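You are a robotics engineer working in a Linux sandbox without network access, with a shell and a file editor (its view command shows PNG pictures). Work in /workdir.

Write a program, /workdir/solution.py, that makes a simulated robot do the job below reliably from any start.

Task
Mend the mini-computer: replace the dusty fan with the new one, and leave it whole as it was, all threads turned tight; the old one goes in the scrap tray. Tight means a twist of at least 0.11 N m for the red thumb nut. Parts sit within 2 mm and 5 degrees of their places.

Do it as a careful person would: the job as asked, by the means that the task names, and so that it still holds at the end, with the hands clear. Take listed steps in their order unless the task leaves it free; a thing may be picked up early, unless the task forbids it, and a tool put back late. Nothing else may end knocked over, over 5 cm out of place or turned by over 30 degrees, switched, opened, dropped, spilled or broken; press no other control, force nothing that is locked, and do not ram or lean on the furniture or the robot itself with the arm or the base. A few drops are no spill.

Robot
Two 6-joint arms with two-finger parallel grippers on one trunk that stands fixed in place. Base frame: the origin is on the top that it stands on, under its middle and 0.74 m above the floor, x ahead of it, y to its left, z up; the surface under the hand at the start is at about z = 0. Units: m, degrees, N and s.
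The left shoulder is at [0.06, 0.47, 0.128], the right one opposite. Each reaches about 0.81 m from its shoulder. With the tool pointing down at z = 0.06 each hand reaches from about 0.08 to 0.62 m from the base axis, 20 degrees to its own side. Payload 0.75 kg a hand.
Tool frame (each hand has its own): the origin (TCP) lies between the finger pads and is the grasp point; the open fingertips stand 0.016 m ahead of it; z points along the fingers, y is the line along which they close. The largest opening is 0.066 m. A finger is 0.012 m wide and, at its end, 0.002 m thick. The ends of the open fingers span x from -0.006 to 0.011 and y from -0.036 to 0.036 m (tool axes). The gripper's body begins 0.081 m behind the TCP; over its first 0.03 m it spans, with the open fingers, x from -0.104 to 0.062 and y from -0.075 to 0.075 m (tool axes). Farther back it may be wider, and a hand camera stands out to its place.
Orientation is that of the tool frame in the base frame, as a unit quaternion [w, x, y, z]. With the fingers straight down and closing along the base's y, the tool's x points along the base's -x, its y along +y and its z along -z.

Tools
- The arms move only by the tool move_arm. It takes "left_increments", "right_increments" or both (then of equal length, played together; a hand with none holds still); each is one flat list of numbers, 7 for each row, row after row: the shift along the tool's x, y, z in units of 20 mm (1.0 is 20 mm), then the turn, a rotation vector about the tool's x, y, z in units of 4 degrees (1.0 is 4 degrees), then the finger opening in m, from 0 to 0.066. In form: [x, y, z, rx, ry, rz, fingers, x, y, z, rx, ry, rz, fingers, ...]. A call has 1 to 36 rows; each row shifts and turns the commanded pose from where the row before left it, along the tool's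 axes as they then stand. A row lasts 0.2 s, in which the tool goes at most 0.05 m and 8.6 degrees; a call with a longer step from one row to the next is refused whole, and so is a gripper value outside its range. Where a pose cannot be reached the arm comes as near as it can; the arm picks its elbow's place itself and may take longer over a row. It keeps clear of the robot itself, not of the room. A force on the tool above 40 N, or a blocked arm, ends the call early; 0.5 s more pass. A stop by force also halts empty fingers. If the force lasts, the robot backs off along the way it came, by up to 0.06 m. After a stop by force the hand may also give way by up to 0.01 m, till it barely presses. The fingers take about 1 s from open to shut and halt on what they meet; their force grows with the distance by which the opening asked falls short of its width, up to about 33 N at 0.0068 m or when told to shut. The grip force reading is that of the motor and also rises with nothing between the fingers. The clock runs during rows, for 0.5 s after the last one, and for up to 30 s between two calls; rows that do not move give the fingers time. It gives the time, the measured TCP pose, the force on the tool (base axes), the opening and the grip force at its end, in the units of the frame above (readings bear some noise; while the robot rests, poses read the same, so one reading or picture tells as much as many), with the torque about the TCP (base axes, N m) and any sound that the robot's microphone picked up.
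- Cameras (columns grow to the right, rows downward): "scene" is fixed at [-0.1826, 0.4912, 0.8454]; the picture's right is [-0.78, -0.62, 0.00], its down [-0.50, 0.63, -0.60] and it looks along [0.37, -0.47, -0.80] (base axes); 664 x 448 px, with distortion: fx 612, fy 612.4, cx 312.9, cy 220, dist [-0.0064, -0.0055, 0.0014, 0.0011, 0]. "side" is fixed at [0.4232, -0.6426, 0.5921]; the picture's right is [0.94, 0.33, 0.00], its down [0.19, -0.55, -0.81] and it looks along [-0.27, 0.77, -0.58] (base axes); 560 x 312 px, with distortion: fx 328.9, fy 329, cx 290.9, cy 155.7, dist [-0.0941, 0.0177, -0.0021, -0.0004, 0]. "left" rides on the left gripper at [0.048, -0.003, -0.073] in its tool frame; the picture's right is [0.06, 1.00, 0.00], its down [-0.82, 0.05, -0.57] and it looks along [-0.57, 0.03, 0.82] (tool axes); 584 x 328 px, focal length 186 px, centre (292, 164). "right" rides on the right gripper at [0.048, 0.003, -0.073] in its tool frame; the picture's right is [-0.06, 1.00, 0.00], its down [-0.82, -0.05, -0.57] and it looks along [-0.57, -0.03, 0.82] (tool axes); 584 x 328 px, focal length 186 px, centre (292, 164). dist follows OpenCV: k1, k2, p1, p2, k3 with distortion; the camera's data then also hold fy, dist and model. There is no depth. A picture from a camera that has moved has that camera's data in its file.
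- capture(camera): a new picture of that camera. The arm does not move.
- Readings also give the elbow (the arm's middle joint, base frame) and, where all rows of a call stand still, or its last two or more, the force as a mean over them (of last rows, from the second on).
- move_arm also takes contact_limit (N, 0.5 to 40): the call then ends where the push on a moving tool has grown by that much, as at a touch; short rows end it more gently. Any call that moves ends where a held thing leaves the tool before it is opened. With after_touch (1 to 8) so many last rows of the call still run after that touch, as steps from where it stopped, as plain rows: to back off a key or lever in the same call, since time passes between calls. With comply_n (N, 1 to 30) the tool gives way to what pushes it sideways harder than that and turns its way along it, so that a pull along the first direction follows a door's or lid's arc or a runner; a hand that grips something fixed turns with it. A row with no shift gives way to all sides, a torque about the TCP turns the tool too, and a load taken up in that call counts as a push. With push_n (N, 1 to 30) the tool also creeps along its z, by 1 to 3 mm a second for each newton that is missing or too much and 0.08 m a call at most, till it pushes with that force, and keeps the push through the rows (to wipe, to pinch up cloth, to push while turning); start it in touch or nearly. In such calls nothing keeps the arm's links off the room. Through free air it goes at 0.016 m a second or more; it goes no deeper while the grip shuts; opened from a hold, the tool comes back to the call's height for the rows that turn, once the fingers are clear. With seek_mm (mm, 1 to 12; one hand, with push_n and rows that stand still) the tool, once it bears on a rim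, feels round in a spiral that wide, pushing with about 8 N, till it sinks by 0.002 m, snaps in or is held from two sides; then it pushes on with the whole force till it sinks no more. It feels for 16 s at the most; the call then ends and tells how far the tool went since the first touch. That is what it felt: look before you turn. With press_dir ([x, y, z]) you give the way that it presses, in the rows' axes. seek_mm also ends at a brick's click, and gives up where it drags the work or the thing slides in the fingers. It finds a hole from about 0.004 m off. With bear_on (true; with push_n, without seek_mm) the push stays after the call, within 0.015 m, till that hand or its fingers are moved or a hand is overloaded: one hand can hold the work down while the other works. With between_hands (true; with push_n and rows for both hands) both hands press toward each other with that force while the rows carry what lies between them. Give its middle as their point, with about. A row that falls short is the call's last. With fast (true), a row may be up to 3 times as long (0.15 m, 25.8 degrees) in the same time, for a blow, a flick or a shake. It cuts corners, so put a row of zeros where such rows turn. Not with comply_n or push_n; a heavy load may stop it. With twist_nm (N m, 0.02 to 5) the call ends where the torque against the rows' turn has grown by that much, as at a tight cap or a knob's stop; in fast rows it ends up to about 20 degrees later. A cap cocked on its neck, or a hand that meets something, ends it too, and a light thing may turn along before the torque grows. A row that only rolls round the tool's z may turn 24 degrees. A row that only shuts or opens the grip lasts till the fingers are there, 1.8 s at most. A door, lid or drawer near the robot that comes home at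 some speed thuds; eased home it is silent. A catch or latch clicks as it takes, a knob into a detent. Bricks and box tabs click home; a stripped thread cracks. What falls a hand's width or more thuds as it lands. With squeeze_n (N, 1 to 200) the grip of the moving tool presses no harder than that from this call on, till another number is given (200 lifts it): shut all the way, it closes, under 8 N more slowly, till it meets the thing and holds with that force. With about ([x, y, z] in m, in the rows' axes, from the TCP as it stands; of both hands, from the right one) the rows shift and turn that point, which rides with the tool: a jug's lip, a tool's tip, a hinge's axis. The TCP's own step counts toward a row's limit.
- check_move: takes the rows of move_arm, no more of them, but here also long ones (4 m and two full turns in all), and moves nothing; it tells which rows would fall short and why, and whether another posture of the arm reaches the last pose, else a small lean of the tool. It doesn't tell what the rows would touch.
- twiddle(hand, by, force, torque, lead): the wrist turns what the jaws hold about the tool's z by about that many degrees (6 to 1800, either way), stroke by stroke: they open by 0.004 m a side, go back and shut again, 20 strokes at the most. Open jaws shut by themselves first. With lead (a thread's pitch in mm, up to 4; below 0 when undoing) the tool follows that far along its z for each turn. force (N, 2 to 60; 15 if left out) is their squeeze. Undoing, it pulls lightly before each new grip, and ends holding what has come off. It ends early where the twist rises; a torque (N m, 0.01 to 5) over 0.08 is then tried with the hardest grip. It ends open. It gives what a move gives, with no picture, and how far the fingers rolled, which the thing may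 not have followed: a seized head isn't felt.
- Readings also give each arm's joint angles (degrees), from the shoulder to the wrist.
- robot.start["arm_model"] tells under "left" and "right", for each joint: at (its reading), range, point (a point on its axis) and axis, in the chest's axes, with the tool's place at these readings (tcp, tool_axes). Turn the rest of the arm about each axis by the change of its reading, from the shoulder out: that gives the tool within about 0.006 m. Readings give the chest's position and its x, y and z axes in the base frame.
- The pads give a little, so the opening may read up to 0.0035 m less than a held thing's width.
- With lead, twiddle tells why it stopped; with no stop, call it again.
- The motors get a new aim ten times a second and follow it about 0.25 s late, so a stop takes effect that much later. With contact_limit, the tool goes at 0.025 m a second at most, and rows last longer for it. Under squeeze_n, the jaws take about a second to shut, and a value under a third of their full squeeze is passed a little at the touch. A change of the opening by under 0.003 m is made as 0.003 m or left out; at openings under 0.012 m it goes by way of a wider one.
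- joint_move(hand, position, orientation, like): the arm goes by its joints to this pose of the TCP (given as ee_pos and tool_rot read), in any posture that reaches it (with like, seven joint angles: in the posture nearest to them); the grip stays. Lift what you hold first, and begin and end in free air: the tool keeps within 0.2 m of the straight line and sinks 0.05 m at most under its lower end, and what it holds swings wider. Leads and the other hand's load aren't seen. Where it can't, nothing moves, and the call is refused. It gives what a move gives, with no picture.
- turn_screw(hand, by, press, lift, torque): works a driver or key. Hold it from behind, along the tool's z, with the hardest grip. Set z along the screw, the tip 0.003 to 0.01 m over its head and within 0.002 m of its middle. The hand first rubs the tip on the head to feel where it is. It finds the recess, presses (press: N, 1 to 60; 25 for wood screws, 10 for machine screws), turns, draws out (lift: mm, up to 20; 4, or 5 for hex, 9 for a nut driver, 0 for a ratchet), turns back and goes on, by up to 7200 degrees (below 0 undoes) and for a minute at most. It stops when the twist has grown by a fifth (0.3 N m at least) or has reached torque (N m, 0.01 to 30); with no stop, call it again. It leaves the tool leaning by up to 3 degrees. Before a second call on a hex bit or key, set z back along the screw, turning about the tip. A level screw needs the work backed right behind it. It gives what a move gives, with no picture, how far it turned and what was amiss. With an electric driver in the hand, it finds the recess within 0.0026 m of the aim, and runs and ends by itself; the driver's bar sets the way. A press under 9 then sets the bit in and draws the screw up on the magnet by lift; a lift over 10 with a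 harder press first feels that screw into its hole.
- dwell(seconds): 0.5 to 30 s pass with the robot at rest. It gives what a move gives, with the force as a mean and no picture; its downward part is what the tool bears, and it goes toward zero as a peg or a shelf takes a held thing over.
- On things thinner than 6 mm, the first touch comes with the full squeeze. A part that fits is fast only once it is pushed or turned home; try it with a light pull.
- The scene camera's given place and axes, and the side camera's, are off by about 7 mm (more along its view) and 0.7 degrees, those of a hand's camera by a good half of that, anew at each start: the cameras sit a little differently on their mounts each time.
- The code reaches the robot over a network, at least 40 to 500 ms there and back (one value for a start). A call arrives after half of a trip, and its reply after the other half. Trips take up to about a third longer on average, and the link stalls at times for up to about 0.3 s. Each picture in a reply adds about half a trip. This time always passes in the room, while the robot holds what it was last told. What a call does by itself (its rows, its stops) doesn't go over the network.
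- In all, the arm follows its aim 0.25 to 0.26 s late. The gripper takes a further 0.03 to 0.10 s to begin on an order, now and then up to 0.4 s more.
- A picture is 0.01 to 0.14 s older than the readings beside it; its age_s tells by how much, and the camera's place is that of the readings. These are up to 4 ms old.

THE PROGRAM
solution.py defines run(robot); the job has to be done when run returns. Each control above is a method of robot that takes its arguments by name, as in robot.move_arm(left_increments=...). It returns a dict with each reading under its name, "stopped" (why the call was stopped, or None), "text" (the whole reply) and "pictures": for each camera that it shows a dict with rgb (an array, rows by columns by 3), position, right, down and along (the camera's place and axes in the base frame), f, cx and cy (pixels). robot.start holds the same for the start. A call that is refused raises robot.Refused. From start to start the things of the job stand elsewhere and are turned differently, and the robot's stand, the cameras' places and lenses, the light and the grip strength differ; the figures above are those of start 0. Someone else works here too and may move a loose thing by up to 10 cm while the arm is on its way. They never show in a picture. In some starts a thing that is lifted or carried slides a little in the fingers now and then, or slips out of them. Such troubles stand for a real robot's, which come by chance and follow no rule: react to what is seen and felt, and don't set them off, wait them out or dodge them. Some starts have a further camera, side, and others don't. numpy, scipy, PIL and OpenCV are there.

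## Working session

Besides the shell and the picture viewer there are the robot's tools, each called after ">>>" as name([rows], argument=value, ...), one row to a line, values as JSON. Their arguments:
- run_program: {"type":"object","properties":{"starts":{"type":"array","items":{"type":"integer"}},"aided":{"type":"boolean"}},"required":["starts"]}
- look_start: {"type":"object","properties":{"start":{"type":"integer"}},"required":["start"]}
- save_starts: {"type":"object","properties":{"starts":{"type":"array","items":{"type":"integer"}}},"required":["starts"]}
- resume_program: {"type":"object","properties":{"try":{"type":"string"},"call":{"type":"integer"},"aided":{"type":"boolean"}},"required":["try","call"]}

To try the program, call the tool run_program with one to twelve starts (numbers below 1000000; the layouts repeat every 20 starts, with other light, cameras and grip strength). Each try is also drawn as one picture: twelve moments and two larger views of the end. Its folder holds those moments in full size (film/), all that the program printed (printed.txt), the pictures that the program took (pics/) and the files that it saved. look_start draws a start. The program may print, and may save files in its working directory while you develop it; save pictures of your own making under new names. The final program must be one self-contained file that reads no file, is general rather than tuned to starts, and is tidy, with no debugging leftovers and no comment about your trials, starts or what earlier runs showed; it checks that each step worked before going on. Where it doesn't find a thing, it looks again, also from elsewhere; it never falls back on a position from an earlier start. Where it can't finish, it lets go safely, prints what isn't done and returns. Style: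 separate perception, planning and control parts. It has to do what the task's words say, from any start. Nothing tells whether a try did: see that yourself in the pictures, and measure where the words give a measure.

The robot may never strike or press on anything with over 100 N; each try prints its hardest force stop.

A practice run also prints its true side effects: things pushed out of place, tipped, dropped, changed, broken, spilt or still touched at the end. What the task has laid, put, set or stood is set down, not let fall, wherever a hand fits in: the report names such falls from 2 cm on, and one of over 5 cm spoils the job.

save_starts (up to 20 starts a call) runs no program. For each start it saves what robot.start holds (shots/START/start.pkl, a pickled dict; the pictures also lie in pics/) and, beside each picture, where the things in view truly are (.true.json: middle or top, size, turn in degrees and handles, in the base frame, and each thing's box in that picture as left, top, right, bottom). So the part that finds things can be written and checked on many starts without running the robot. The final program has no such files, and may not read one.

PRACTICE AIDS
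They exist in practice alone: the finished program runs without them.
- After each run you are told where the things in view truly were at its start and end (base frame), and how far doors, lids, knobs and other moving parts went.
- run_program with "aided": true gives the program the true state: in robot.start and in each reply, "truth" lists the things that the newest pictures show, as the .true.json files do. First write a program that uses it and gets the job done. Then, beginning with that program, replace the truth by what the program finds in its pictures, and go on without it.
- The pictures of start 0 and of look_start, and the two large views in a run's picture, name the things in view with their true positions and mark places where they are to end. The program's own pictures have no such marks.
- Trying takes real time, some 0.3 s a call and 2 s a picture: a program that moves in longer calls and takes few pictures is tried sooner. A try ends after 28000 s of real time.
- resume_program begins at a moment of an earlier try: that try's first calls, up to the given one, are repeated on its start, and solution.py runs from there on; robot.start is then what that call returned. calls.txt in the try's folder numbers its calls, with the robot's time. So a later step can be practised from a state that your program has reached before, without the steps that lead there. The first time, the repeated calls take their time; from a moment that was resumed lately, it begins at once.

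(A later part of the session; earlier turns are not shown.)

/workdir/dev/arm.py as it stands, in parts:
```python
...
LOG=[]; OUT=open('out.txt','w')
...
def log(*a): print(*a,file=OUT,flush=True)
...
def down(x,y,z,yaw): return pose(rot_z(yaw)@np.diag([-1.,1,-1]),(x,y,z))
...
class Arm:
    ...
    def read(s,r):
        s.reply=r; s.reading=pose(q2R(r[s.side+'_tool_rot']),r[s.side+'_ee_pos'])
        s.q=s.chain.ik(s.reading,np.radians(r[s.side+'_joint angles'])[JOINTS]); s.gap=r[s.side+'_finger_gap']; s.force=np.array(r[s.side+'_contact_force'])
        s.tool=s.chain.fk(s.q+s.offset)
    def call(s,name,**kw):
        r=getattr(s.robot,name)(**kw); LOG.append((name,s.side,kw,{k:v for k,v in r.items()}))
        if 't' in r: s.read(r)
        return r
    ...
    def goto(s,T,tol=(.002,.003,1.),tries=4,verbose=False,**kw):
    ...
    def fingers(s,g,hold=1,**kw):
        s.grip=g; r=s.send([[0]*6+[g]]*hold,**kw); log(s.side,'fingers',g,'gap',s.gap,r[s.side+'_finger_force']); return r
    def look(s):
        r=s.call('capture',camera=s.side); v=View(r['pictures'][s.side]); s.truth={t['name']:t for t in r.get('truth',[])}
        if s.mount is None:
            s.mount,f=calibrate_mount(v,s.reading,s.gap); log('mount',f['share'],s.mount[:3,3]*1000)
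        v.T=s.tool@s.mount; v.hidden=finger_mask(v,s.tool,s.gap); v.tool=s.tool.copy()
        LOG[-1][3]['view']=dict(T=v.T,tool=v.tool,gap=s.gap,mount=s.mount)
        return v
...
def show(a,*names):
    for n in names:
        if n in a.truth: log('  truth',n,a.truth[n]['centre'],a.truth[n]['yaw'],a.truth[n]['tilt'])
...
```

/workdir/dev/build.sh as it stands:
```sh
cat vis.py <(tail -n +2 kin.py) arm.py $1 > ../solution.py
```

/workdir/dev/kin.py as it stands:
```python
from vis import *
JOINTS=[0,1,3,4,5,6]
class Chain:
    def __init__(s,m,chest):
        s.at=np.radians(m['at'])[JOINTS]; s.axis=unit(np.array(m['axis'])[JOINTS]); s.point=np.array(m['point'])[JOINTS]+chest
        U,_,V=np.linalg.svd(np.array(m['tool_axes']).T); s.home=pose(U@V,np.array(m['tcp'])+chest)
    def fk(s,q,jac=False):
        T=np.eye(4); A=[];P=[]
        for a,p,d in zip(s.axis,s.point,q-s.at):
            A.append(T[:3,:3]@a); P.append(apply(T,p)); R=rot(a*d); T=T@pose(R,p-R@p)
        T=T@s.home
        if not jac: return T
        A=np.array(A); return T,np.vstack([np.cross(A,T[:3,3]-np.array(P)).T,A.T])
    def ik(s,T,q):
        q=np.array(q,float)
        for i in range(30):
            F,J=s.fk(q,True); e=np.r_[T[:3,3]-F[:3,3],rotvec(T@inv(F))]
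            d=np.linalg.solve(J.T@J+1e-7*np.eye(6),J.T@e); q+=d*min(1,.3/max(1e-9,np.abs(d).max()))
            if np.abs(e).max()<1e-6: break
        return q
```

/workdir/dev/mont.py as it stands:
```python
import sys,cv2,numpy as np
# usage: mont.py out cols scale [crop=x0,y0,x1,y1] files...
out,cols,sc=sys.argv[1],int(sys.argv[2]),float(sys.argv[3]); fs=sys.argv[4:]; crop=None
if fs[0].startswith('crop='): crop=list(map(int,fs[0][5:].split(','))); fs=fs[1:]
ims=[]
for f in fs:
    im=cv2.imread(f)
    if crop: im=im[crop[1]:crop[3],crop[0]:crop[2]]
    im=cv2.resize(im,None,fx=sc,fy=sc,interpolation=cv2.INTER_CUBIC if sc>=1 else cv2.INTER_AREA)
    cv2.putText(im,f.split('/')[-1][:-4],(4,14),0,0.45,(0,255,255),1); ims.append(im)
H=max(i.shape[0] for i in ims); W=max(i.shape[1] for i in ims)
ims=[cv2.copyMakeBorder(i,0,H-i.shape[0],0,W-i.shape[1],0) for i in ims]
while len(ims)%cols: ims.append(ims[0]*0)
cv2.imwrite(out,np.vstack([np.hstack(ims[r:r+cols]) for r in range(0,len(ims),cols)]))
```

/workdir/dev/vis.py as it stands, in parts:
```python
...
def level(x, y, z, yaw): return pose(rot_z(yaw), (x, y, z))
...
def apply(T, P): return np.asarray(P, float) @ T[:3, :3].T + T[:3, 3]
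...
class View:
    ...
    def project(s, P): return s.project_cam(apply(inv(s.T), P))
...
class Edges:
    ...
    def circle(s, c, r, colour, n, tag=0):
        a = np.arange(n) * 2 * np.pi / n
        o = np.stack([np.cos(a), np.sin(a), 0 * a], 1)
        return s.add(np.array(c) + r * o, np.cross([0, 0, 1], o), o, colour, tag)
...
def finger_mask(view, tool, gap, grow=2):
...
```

```bash
cd /workdir; cut -c1-330 runs/009_start0/out.txt | grep -v "^lid" | head -90; ls runs/009_start0/pics/*.png | tail -20
```

```text
left goto [250. 400. 220.] n 0 err [-0.9  -0.3  -2.1   0.46  0.69 -0.11] t 2.8
right goto [223.29 -13.6  160.  ] n 0 err [-1.71  0.2   0.4   0.23 -0.    0.11] t 5.0
mount 0.95 [ 47.83   3.19 -79.49]
right goto [234.58 -15.56 110.41] n 2 err [ 0.37  0.41  0.3  -0.33 -0.02  0.08] t 9.5
right fingers 0.034 gap 0.0339 0.1
right goto [233.74 -14.84  85.12] n 2 err [-0.56 -0.6   0.39  0.22 -0.09 -0.23] t 13.5
right goto [233.62 -15.07  69.01] n 4 err [-0.62 -0.39  0.13 -0.15  0.27 -0.06] t 19.9
right fingers 0 gap 0.0194 12.5
stroke 0 [40.32  0.66 68.87] [39.41  0.43 68.45] [39.9   0.39 68.65] gap 0.0187 q6 -161.0 [-0.1, 0.02, -0.06] 25.4
right fingers 0.034 gap 0.0338 0.1
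  truth red thumb nut [0.223, -0.014, 0.059] -86.0 0
  truth mini-computer [0.189, 0.007, 0.029] -31.0 0
right goto [233.44 -15.27  69.31] n 3 err [ 0.1  -0.04  0.13  0.01 -0.26  0.18] t 34.8
right fingers 0 gap 0.0192 12.9
stroke 1 [39.89 -0.02 69.47] [40.05  0.3  69.55] [40.54  0.85 69.96] gap 0.0192 q6 -161.0 [-0.04, -0.12, -0.04] 40.4
right fingers 0.034 gap 0.0342 0.0
  truth red thumb nut [0.223, -0.014, 0.059] -126.0 0
  truth mini-computer [0.189, 0.007, 0.029] -31.0 0
right goto [233.43 -15.32  70.13] n 2 err [-0.29  0.28  1.06  0.28 -0.14  0.24] t 48.8
right fingers 0 gap 0.019 12.6
stroke 2 [40.39 -0.09 69.14] [40.67 -0.96 68.78] [40.21 -3.82 69.28] gap 0.0189 q6 -160.0 [-0.24, 0.11, -0.05] 54.3
right fingers 0.034 gap 0.0338 0.0
  truth red thumb nut [0.223, -0.016, 0.06] -174.0 0
  truth mini-computer [0.189, 0.005, 0.029] -32.0 0
right goto [233.1  -17.37  70.81] n 1 err [-0.04 -0.33  0.17  0.22  0.28 -0.09] t 60.5
right fingers 0 gap 0.019 13.1
stroke 3 [39.86  0.3  70.63] [39.86  0.3  70.83] [40.25  0.44 71.43] gap 0.019 q6 -160.0 [-0.22, 0.1, -0.07] 66.1
right fingers 0.034 gap 0.0341 0.0
  truth red thumb nut [0.223, -0.016, 0.06] 146.0 0
  truth mini-computer [0.189, 0.005, 0.029] -32.0 0
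right goto [233.38 -17.23  71.45] n 1 err [-0.15 -0.02 -0.37  0.19  0.3   0.17] t 72.7
right fingers 0 gap 0.0192 12.4
stroke 4 [40.12  0.1  71.77] [39.98 -0.45 72.07] [39.74 -0.61 72.58] gap 0.0192 q6 -160.0 [-0.18, 0.17, -0.08] 78.2
right fingers 0.034 gap 0.0342 0.1
  truth red thumb nut [0.223, -0.016, 0.061] 105.0 0
  truth mini-computer [0.189, 0.005, 0.029] -32.0 0
right goto [233.14 -17.35  71.98] n 4 err [-0.5   0.22 -0.25 -0.04  0.52  0.31] t 88.8
right fingers 0 gap 0.0189 12.7
stroke 5 [40.54  0.09 72.25] [40.28 -0.8  71.82] [40.26 -1.87 72.31] gap 0.0189 q6 -160.0 [-0.01, -0.06, -0.03] 94.3
right fingers 0.034 gap 0.0339 0.1
  truth red thumb nut [0.222, -0.017, 0.062] 64.0 0
  truth mini-computer [0.189, 0.005, 0.029] -32.0 0
right goto [232.93 -18.46  72.57] n 1 err [-0.24  0.41 -0.16 -0.01  0.04  0.33] t 101.0
right fingers 0 gap 0.019 16.3
stroke 6 [40.43 -0.21 72.76] [39.09  1.07 72.5 ] [40.54  1.43 72.8 ] gap 0.019 q6 -160.0 [0.29, -0.01, -0.03] 106.5
right fingers 0.034 gap 0.0341 0.1
  truth red thumb nut [0.223, -0.017, 0.062] 24.0 0
  truth mini-computer [0.189, 0.005, 0.029] -32.0 0
right goto [233.26 -18.28  73.1 ] n 4 err [ 0.26 -0.12 -0.71 -0.34  0.08  0.01] t 116.2
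right fingers 0 gap 0.0192 12.5
stroke 7 [39.71 -0.04 73.91] [39.71  0.47 74.04] [40.33 -0.1  74.21] gap 0.019 q6 -160.0 [-0.25, 0.13, -0.05] 122.0
  truth red thumb nut [0.222, -0.017, 0.063] -19.0 1
  truth mini-computer [0.189, 0.005, 0.029] -32.0 0
right goto [233.13 -18.68 100.22] n 1 err [ 0.4  -0.49 -2.39 -0.27  0.11 -0.16] t 125.2
  truth red thumb nut [0.222, -0.017, 0.092] -22.0 2
  truth mini-computer [0.189, 0.005, 0.029] -32.0 0
right goto [300. -30. 100.] n 0 err [ 0.12 -1.21 -4.69 -0.63 -0.02 -0.22] t 132.9
right goto [300. -30.  35.] n 1 err [-0.69 -0.23 -2.12 -0.43  0.16  0.14] t 134.6
right goto [300. -30.  19.] n 1 err [-0.18  0.25 -0.27  0.02  0.03  0.09] t 136.4
right fingers 0.04 gap 0.0398 0.1
  truth red thumb nut [0.29, -0.029, 0.008] 109.0 0
right goto [300. -30. 100.] n 0 err [ 0.88  0.95  7.49  0.85 -0.37  0.09] t 140.1
right fingers 0.066 gap 0.0658 0.0
right goto [196.18   6.27 109.98] n 1 err [-0.29  0.68  0.79  0.07  0.34  0.16] t 147.2
right goto [195.55   6.24  85.28] n 2 err [ 0.56  0.09  0.2  -0.35  0.03 -0.11] t 149.9
right goto [195.28   6.24  68.08] n 1 err [ 0.36 -0.32  0.36  0.11 -0.17  0.05] t 151.8
right fingers 0 gap 0.0416 22.6
  truth finned lid [0.189, 0.005, 0.046] -32.0 0
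  truth mini-computer [0.189, 0.005, 0.029] -32.0 0
right goto [195.14   6.56  90.06] n 2 err [ 1.26 -0.05  0.25 -0.01  0.01  0.29] t 157.7
  truth finned lid [0.187, 0.005, 0.07] -33.0 0
  truth mini-computer [0.189, 0.004, 0.029] -33.0 0
right goto [195.13   6.58 130.06] n 1 err [0.72 0.25 0.55 0.06 0.25 0.05] t 159.8
  truth finned lid [0.187, 0.005, 0.109] -32.0 0
  truth mini-computer [0.189, 0.004, 0.029] -33.0 0
right goto [ 140. -220.  130.] n 0 err [ 1.16 -3.05 -6.69 -1.6   0.53 -0.09] t 163.0
right goto [ 140. -220.   60.] n 1 err [ 0.06  1.06  0.74  0.19 -0.34  0.26] t 164.8
right goto [ 140. -220.   40.] n 1 err [-0.61 -0.87 -0.4   0.12 -0.14  0.19] t 166.6
right fingers 0.066 gap 0.0656 0.0
  truth finned lid [0.135, -0.222, 0.019] -33.0 0
right goto [ 140. -220.  140.] n 0 err [-0.03  1.78  0.33 -0.56  0.37 -0.18] t 170.4
right goto [190.94   9.32 140.06] n 1 err [-1.37  0.2   2.88  0.65 -0.16 -0.01] t 173.4
{'mini-computer': {'name': 'mini-computer', 'centre': [0.189, 0.004, 0.029], 'size': [0.13, 0.116, 0.058], 'yaw': -33.0, 'tilt': 0, 'foot_top_z': [0.0, 0.058]}, 'new fan': {'name': 'new fan', 'centre': [0.368, -0.213, 0.014], 'size': [0.05, 0.05, 0.012], 'yaw': -68.0, 'tilt': 18, 'foot_top_z': [0.0, 0.029]}, 'finned lid': {'name
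right goto [190.96   9.29  75.06] n 1 err [-1.03  0.34 -1.94 -0.02  0.   -0.11] t 175.0
{'mini-computer': {'name': 'mini-computer', 'centre': [0.189, 0.004, 0.029], 'size': [0.13, 0.116, 0.058], 'yaw': -33.0, 'tilt': 0, 'foot_top_z': [0.0, 0.058]}, 'new fan': {'name': 'new fan', 'centre': [0.368, -0.213, 0.014], 'size': [0.05, 0.05, 0.012], 'yaw': -68.0, 'tilt': 18, 'foot_top_z': [0.0, 0.029]}, 'finned lid': {'name
right goto [190.94   9.32 140.06] n 0 err [ 0.88 -0.18  8.    0.75 -0.2   0.08] t 176.9
right goto [190.94   9.32 140.06] n 1 err [ 0.35 -0.36 -2.17 -0.31  0.1  -0.47] t 180.4
{'mini-computer': {'name': 'mini-computer', 'centre': [0.189, 0.004, 0.029], 'size': [0.13, 0.116, 0.058], 'yaw': -33.0, 'tilt': 0, 'foot_top_z': [0.0, 0.058]}, 'new fan': {'name': 'new fan', 'centre': [0.368, -0.213, 0.014], 'size': [0.05, 0.05, 0.012], 'yaw': -68.0, 'tilt': 18, 'foot_top_z': [0.0, 0.029]}, 'finned lid': {'name
right goto [190.96   9.29  75.06] n 1 err [-0.1   0.24 -0.93 -0.54  0.2   0.39] t 183.5
{'mini-computer': {'name': 'mini-computer', 'centre': [0.189, 0.004, 0.029], 'size': [0.13, 0.116, 0.058], 'yaw': -33.0, 'tilt': 0, 'foot_top_z': [0.0, 0.058]}, 'new fan': {'name': 'new fan', 'centre': [0.368, -0.213, 0.014], 'size': [0.05, 0.05, 0.012], 'yaw': -68.0, 'tilt': 18, 'foot_top_z': [0.0, 0.029]}, 'finned lid': {'name
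runs/009_start0/pics/090_right.png
runs/009_start0/pics/093_right.png
runs/009_start0/pics/096_right.png
runs/009_start0/pics/098_right.png
runs/009_start0/pics/101_right.png
runs/009_start0/pics/106_right.png
runs/009_start0/pics/110_right.png
runs/009_start0/pics/112_right.png
runs/009_start0/pics/114_right.png
runs/009_start0/pics/118_right.png
runs/009_start0/pics/120_right.png
runs/009_start0/pics/121_side.png
runs/009_start0/pics/122_scene.png
runs/009_start0/pics/127_right.png
runs/009_start0/pics/131_right.png
runs/009_start0/pics/133_right.png
runs/009_start0/pics/137_right.png
runs/009_start0/pics/140_right.png
runs/009_start0/pics/145_right.png
runs/009_start0/pics/148_right.png
```

View /workdir/runs/009_start0/film.png

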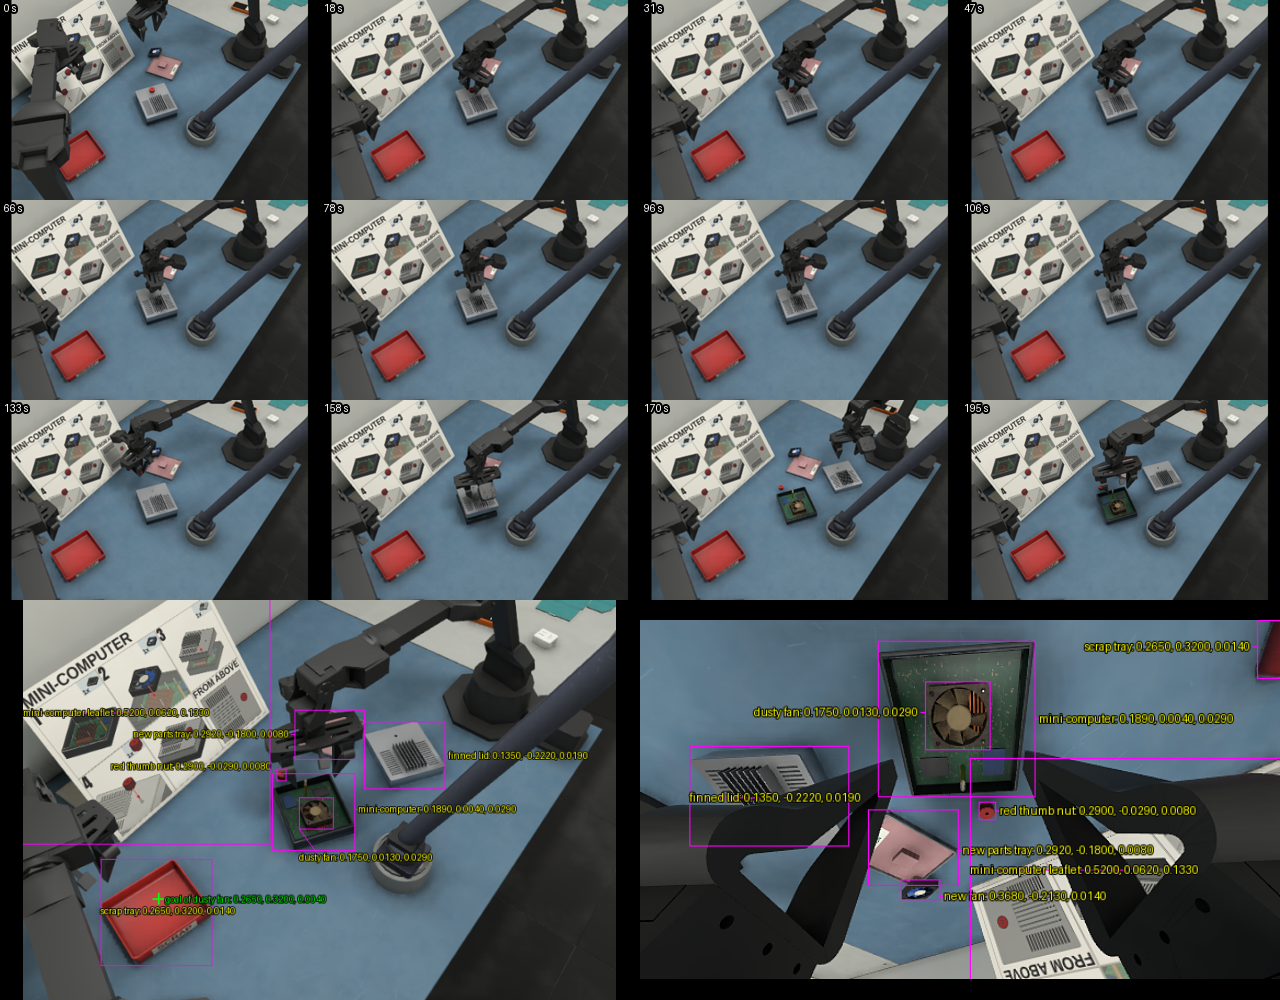

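```bash
cd /workdir; P=runs/009_start0/pics; ls $P/*.png | tail -8; python3 dev/mont.py pics/z.png 2 3 crop=190,10,410,210 $P/133_right.png $P/140_right.png $P/148_right.png $P/151_right.png 2>&1 | tail -1; python3 - <<'EOF'
import pickle
L=pickle.load(open('/workdir/runs/009_start0/log.pkl','rb'))
print([t for t in L[-2][3].get('truth',[]) if 'dusty' in t['name']])
for i,l in enumerate(L):
    if l[0]=='capture' and i>95: print(i+1,l[2], [ (t['name'],t['centre'],t['yaw']) for t in l[3]['truth'] if 'dusty' in t['name']])
EOF
```

```text
runs/009_start0/pics/122_scene.png
runs/009_start0/pics/127_right.png
runs/009_start0/pics/131_right.png
runs/009_start0/pics/133_right.png
runs/009_start0/pics/137_right.png
runs/009_start0/pics/140_right.png
runs/009_start0/pics/145_right.png
runs/009_start0/pics/148_right.png
TypeError: 'NoneType' object is not subscriptable
[{'name': 'dusty fan', 'centre': [0.175, 0.013, 0.029], 'size': [0.05, 0.05, 0.012], 'yaw': -33.0, 'tilt': 0, 'foot_top_z': [0.023, 0.035]}]
97 {'camera': 'side'} [('dusty fan', [0.175, 0.013, 0.029], -33.0)]
98 {'camera': 'scene'} [('dusty fan', [0.175, 0.013, 0.029], -33.0)]
103 {'camera': 'right'} [('dusty fan', [0.175, 0.013, 0.029], -33.0)]
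106 {'camera': 'right'} [('dusty fan', [0.175, 0.013, 0.029], -33.0)]
108 {'camera': 'right'} [('dusty fan', [0.175, 0.013, 0.029], -33.0)]
111 {'camera': 'right'} [('dusty fan', [0.175, 0.013, 0.029], -33.0)]
114 {'camera': 'right'} [('dusty fan', [0.175, 0.013, 0.029], -33.0)]
118 {'camera': 'right'} [('dusty fan', [0.175, 0.013, 0.029], -33.0)]
121 {'camera': 'right'} [('dusty fan', [0.175, 0.013, 0.029], -33.0)]
```

```bash
cd /workdir; P=runs/009_start0/pics; python3 dev/mont.py pics/z.png 2 3 crop=170,0,410,190 $P/133_right.png $P/140_right.png $P/148_right.png $P/145_right.png 2>&1 | tail -1
```

```text
(no output)
```

View /workdir/pics/z.png

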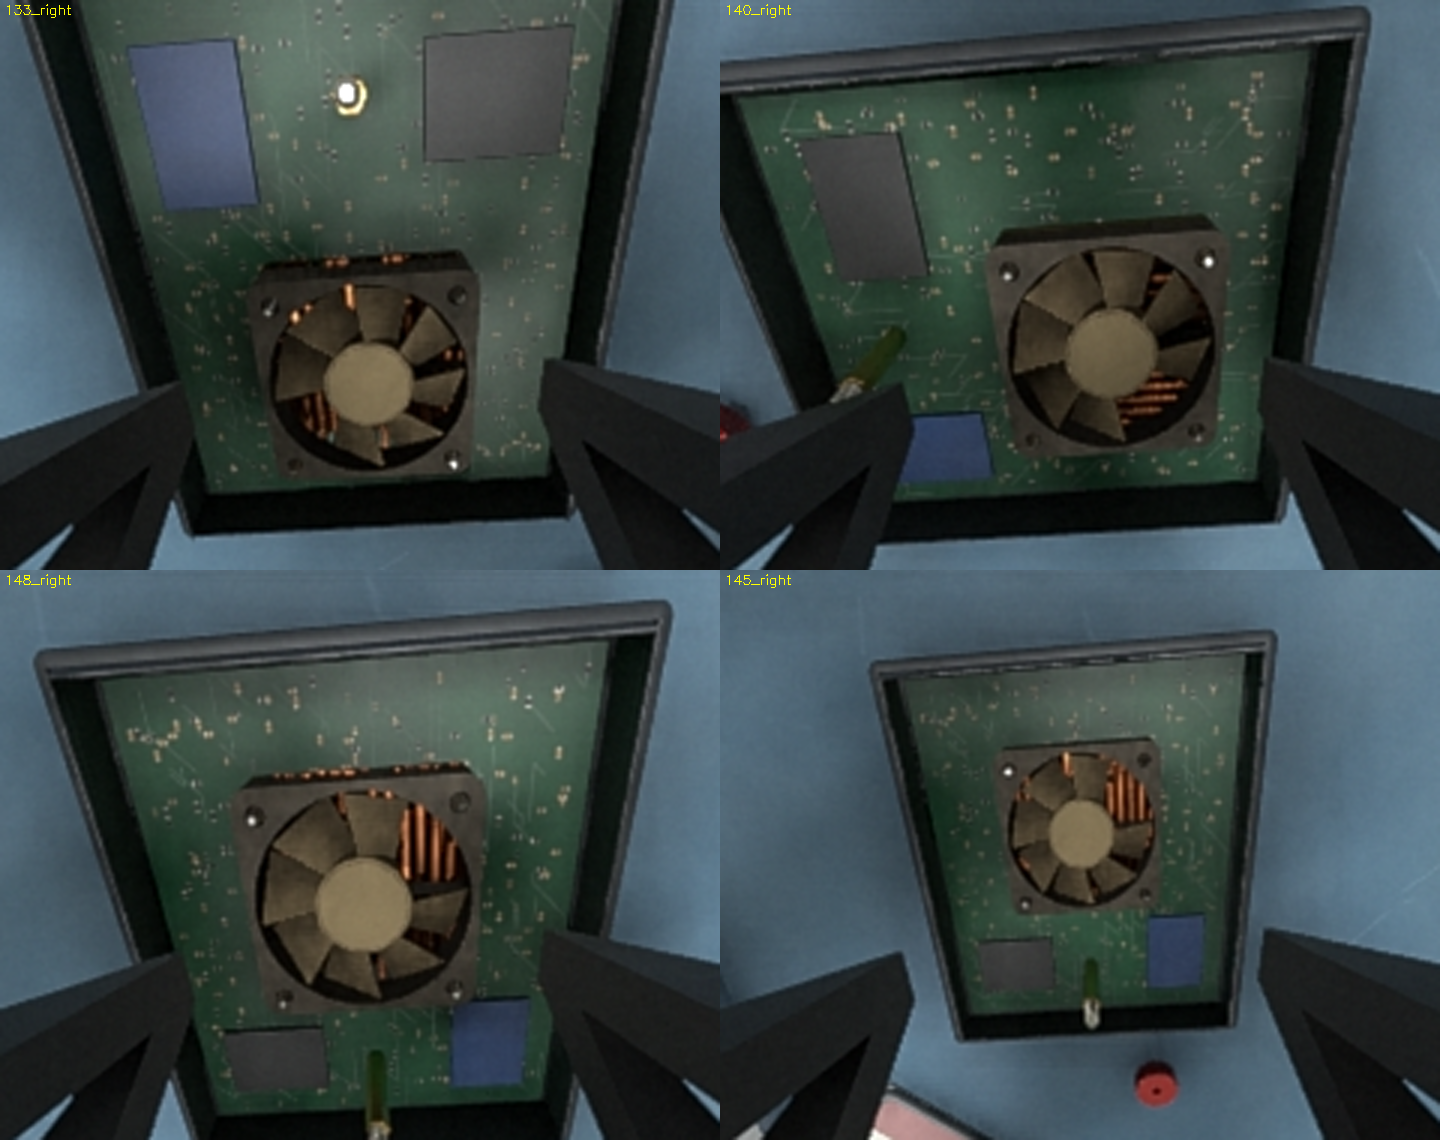

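```bash
cd /workdir; tail -4 runs/009_start0/calls.txt | cut -c1-200; grep "^lid" runs/009_start0/out.txt | tail -2; cd dev; cat > e7.py <<'EOF'
def run(robot):
    try:
        log(list(robot.start.keys()))
        st=pickle.load(open('/workdir/shots/0/start.pkl','rb'))
        robot.start.setdefault('arm_model',st['arm_model'])
        a=Arm(robot,'right'); a.offset=np.radians([0,.38,.08,-1.1,-2.5,-.3]); a.read(robot.start)
        r=a.call('joint_move',hand='right',position=list(a.reading[:3,3]),orientation=robot.start['right_tool_rot']); a.cmd=a.q.copy()
        C=level(.1985,.002,0,-32.5)
        a.goto(C@down(-.0165,0,.10,180),tries=2); a.look()
        a.goto(C@down(-.0165,0,.06,180),tries=3); a.look()
        a.goto(C@down(-.0165,0,.043,180),tol=(.001,.001,.7),tries=4,step=.006); a.look()
        a.fingers(0,2,squeeze_n=12); a.look(); show(a,'dusty fan','mini-computer')
        a.goto(C@down(-.0165,0,.053,180),tries=2,step=.004); a.look(); show(a,'dusty fan','mini-computer')
        a.goto(C@down(-.0165,0,.065,180),tries=2,step=.004); a.look(); show(a,'dusty fan','mini-computer')
        a.goto(C@down(-.0165,0,.10,180),tries=1,step=.01); a.look(); show(a,'dusty fan','mini-computer')
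        a.goto(down(.33,.05,.10,150),tries=1); a.goto(down(.33,.05,.04,150),tries=2); a.goto(down(.33,.05,.021,150),tries=3,step=.005)
        a.fingers(.066,2); a.look(); show(a,'dusty fan')
        a.goto(down(.33,.05,.10,150),tries=1); a.look()
        for yy in (180,90,0):
            for z in (.12,.08):
                a.goto(C@down(-.0165,0,z,yy),tries=2); a.look()
            if yy==180: a.goto(C@down(-.0165,0,.058,yy),tries=2); a.look()
            a.goto(C@down(-.0165,0,.12,yy),tries=1)
        for yy in (-68,22,112):
            for z in (.12,.06):
                a.goto(down(.375,-.215,z,yy),tries=2); a.look()
            a.goto(down(.375,-.215,.12,yy),tries=1)
    finally: pickle.dump(LOG,open('log.pkl','wb'))
EOF
bash build.sh e7.py
```

```text
119 191.9 s move_arm
120 193.1 s move_arm
121 193.2 s capture
122 195.0 s move_arm
lid 1.00 190 [199.52   3.51   0.08] [  0.03  -0.04 -33.27] off [ 0.    0.39  0.1  -1.12 -2.64  0.62]
lid 1.00 161 [199.34   3.79   0.06] [ -0.02  -0.02 -33.17] off [ 0.    0.4   0.09 -1.11 -2.65  0.55]
```

```bash
cd /workdir/dev; sed -i 's/a.offset=np.radians(\[0,.38,.08,-1.1,-2.5,-.3\])/a.offset=np.radians([0,.4,.09,-1.11,-2.65,.55])/; s/C=level(.1985,.002,0,-32.5)/C=level(.1992,.0032,0,-33.6)/' e7.py; bash build.sh e7.py
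```

```text
(no output)
```

>>> resume_program(try="009_start0", call=122, aided=true)

```text
start 0: the program ran to its end; ended at 282 s after 69 calls; force stops 0; side effects: none; picture: runs/010_start0/film.png
truly, at the start (base frame, m): mini-computer middle [0.189, 0.007, 0.029], turned -31.0 degrees; new fan middle [0.368, -0.213, 0.014], turned -68.0 degrees; finned lid middle [0.189, 0.007, 0.046], turned -31.0 degrees; red thumb nut middle [0.223, -0.014, 0.058], turned -31.0 degrees; scrap top [0.265, 0.32, 0.004], turned -103.0 degrees; scrap tray middle [0.265, 0.32, 0.014], turned -103.0 degrees; mini-computer leaflet middle [0.52, 0.062, 0.133], turned -89.0 degrees; new parts tray middle [0.292, -0.18, 0.008], turned -76.0 degrees
truly, at the end (base frame, m): mini-computer middle [0.189, 0.004, 0.029], turned -33.0 degrees; new fan middle [0.368, -0.213, 0.014], turned -68.0 degrees; finned lid middle [0.135, -0.222, 0.019], turned -33.0 degrees; red thumb nut middle [0.29, -0.029, 0.008], turned 109.0 degrees; dusty fan middle [0.319, 0.051, 0.006], turned -28.0 degrees; scrap top [0.265, 0.32, 0.004], turned -103.0 degrees; new parts tray middle [0.292, -0.18, 0.008], turned -76.0 degrees; scrap tray middle [0.265, 0.32, 0.014], turned -103.0 degrees; mini-computer leaflet middle [0.52, 0.062, 0.133], turned -89.0 degrees
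```

```bash
cd /workdir; cut -c1-400 runs/010_start0/out.txt | grep -v goto | head -40; ls runs/010_start0/pics/*.png | xargs -n1 basename | tr '\n' ' '
```

```text
['stopped', 'text', 't', 'left_ee_pos', 'left_tool_rot', 'left_contact_force', 'left_mean force', 'left_moment', 'left_finger_gap', 'left_finger_force', 'left_joint angles', 'left_elbow', 'right_ee_pos', 'right_tool_rot', 'right_contact_force', 'right_mean force', 'right_moment', 'right_finger_gap', 'right_finger_force', 'right_joint angles', 'right_elbow', "right joints allow a turn about the too
mount 0.82 [ 47.89   3.13 -79.51]
right fingers 0 gap 0.0494 10.2
  truth dusty fan [0.175, 0.013, 0.029] -33.0 0
  truth mini-computer [0.189, 0.004, 0.029] -33.0 0
  truth dusty fan [0.175, 0.014, 0.039] -33.0 0
  truth mini-computer [0.189, 0.004, 0.029] -33.0 0
  truth dusty fan [0.175, 0.013, 0.052] -33.0 0
  truth mini-computer [0.189, 0.004, 0.029] -33.0 0
  truth dusty fan [0.173, 0.013, 0.089] -33.0 0
  truth mini-computer [0.189, 0.004, 0.029] -33.0 0
right fingers 0.066 gap 0.0659 0.0
  truth dusty fan [0.319, 0.051, 0.006] -28.0 0
155_right.png 158_right.png 163_right.png 166_right.png 169_right.png 171_right.png 173_right.png 181_right.png 183_right.png 186_right.png 190_right.png 192_right.png 196_right.png 199_right.png 203_right.png 206_right.png 210_right.png 212_right.png 216_right.png 218_right.png 221_right.png 224_right.png 
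```

```bash
cd /workdir; P=runs/010_start0/pics; python3 dev/mont.py pics/z.png 2 3 crop=170,10,410,210 $P/190_right.png $P/192_right.png $P/199_right.png $P/206_right.png 2>&1 | tail -1;  python3 dev/mont.py pics/z2.png 3 2 crop=170,10,410,230 $P/166_right.png $P/169_right.png $P/171_right.png $P/212_right.png $P/218_right.png $P/224_right.png
```

```text
(no output)
```

View /workdir/pics/z.png

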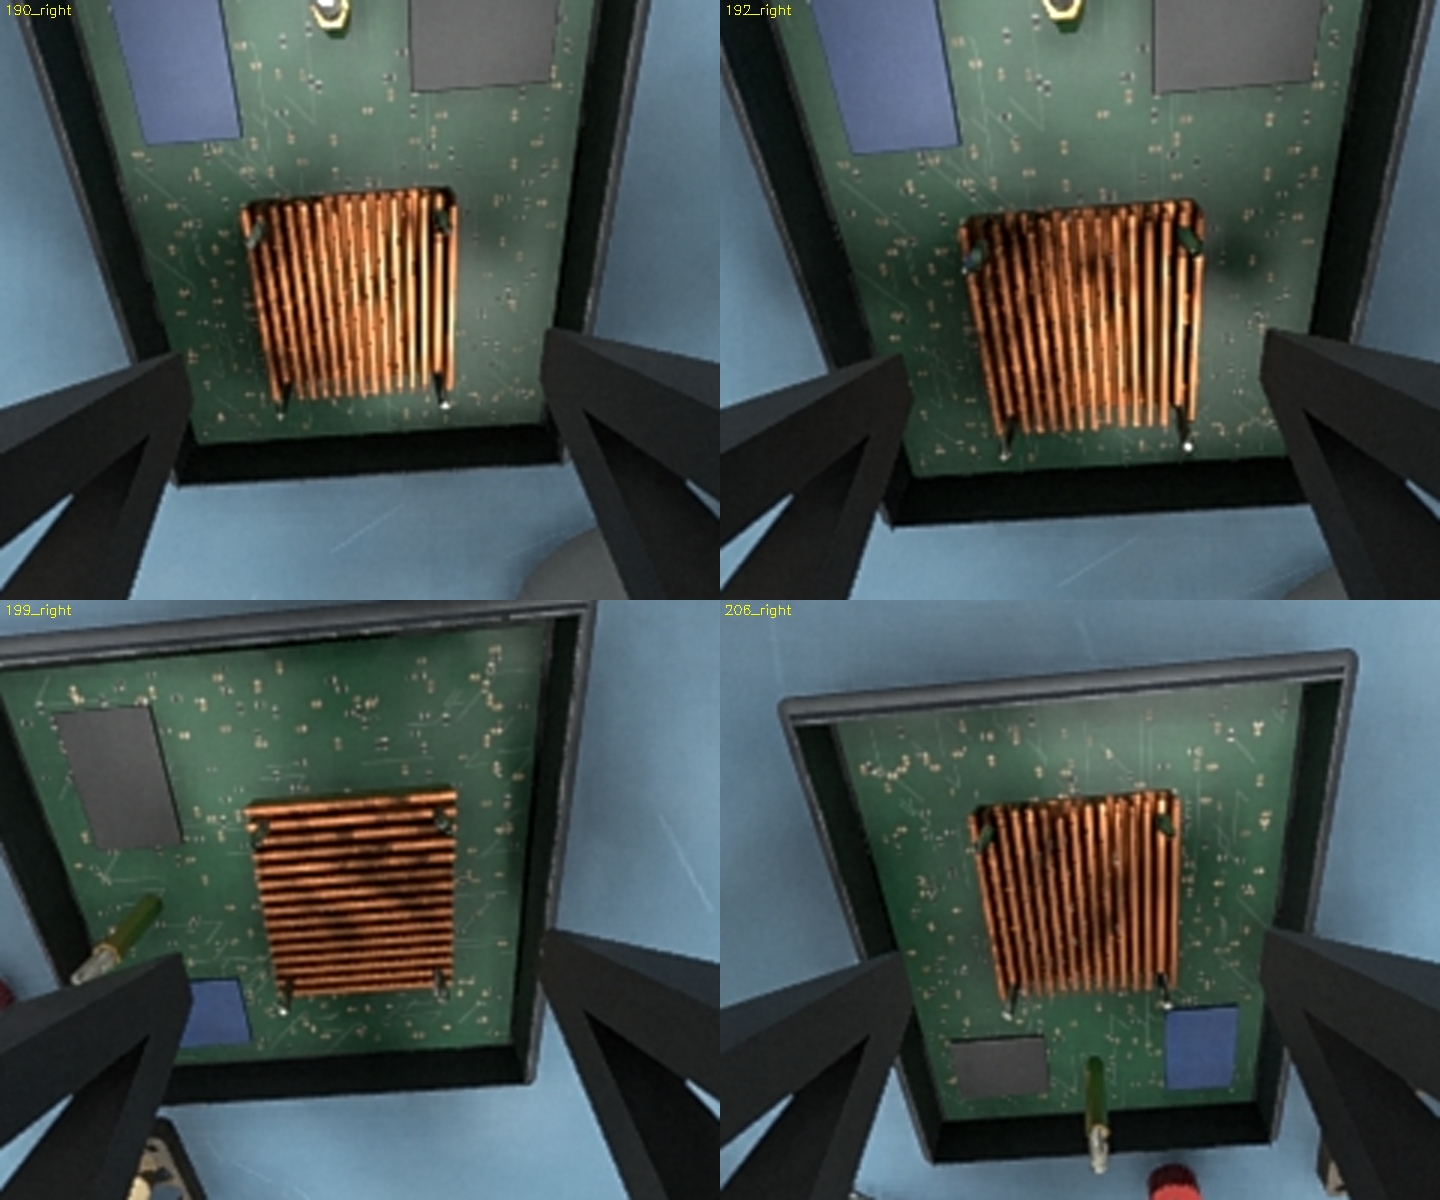

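View /workdir/pics/z2.png

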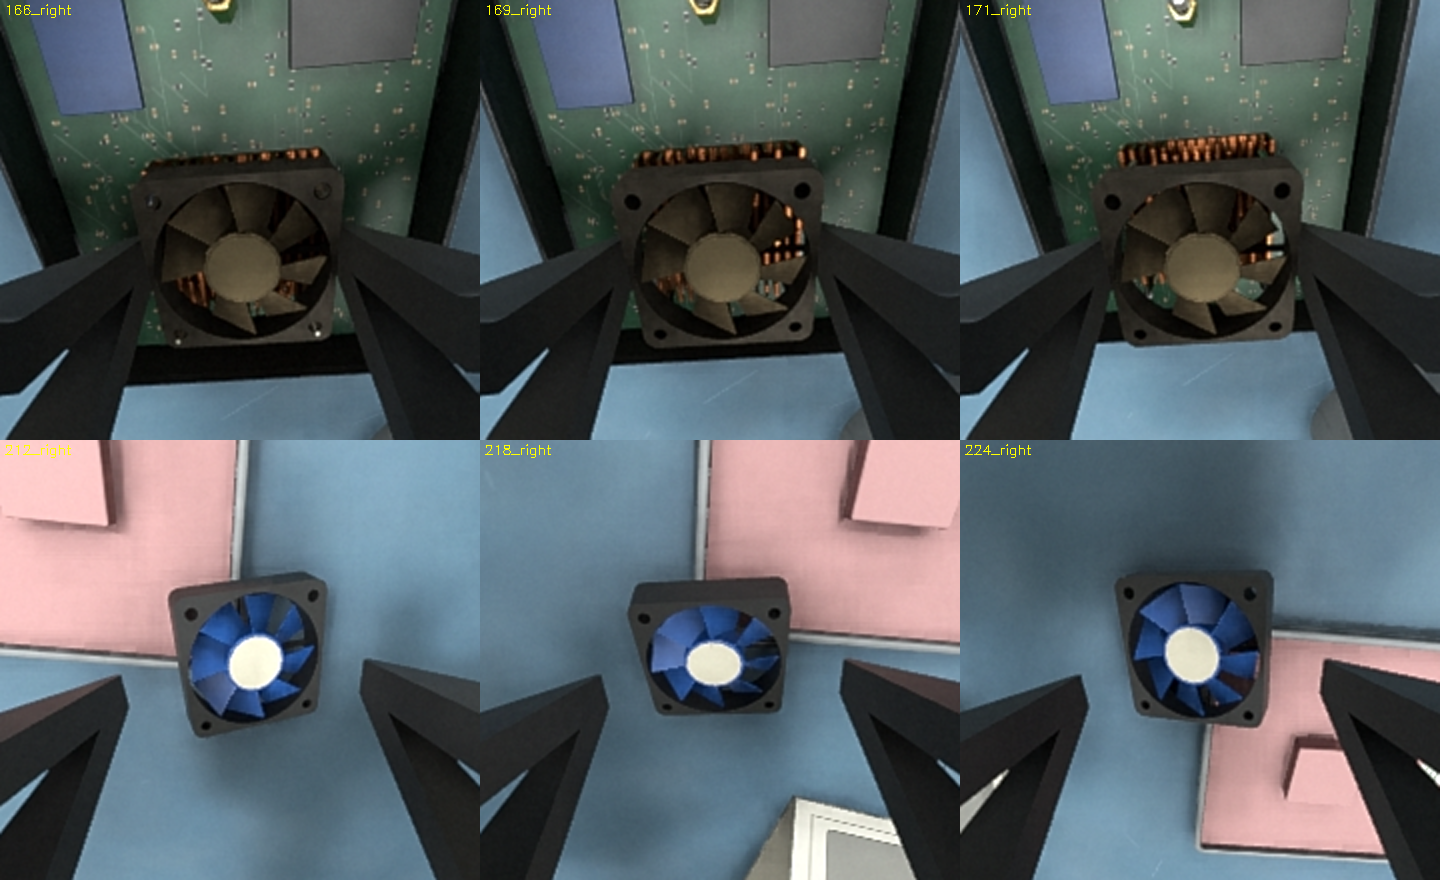

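```bash
cd /workdir/dev; cat > lg.py <<'EOF'
import pickle,sys
from vis import *
np.set_printoptions(precision=2, suppress=True, linewidth=200)
def views(run):
    out=[]
    for l in pickle.load(open('/workdir/runs/%s/log.pkl'%run,'rb')):
        if l[0]=='capture' and 'view' in l[3]:
            v=View(l[3]['pictures'][l[1]]); d=l[3]['view']; v.T=d['T']; v.tool=d['tool']; v.gap=d['gap']; v.mount=d['mount']; v.hidden=finger_mask(v,v.tool,v.gap); v.truth={t['name']:t for t in l[3].get('truth',[])}; out.append(v)
    return out
def ortho(v,C,z,half=(.075,.068),res=.0002,ticks=.01):
    xs=np.arange(-half[0],half[0],res); ys=np.arange(half[1],-half[1],-res)
    X,Y=np.meshgrid(xs,ys); uv=v.project(apply(C,np.stack([X,Y,0*X+z],-1)))
    im=cv2.remap(v.rgb[...,::-1].copy(),uv[...,0].astype(np.float32),uv[...,1].astype(np.float32),cv2.INTER_CUBIC)
    im=(255*(im/255.)**.7).astype(np.uint8)
    for x in np.arange(-.07,.0701,ticks):
        for y in np.arange(-.06,.0601,ticks):
            cv2.circle(im,(int(round((x+half[0])/res)),int(round((half[1]-y)/res))),1 if abs(x)+abs(y)>1e-6 else 3,(0,255,255),-1)
    return im
EOF
cat > t8.py <<'EOF'
from lg import *
V=views('010_start0'); print(len(V))
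C=level(.1992,.0032,0,-33.6)
ims=[ortho(V[i],C,z) for i,z in ((9,.008),(12,.008),(14,.008),(9,.03))]
cv2.imwrite('../pics/z.png',np.vstack([np.hstack(ims[:2]),np.hstack(ims[2:])]))
EOF
python3 t8.py
```

```text
22
```

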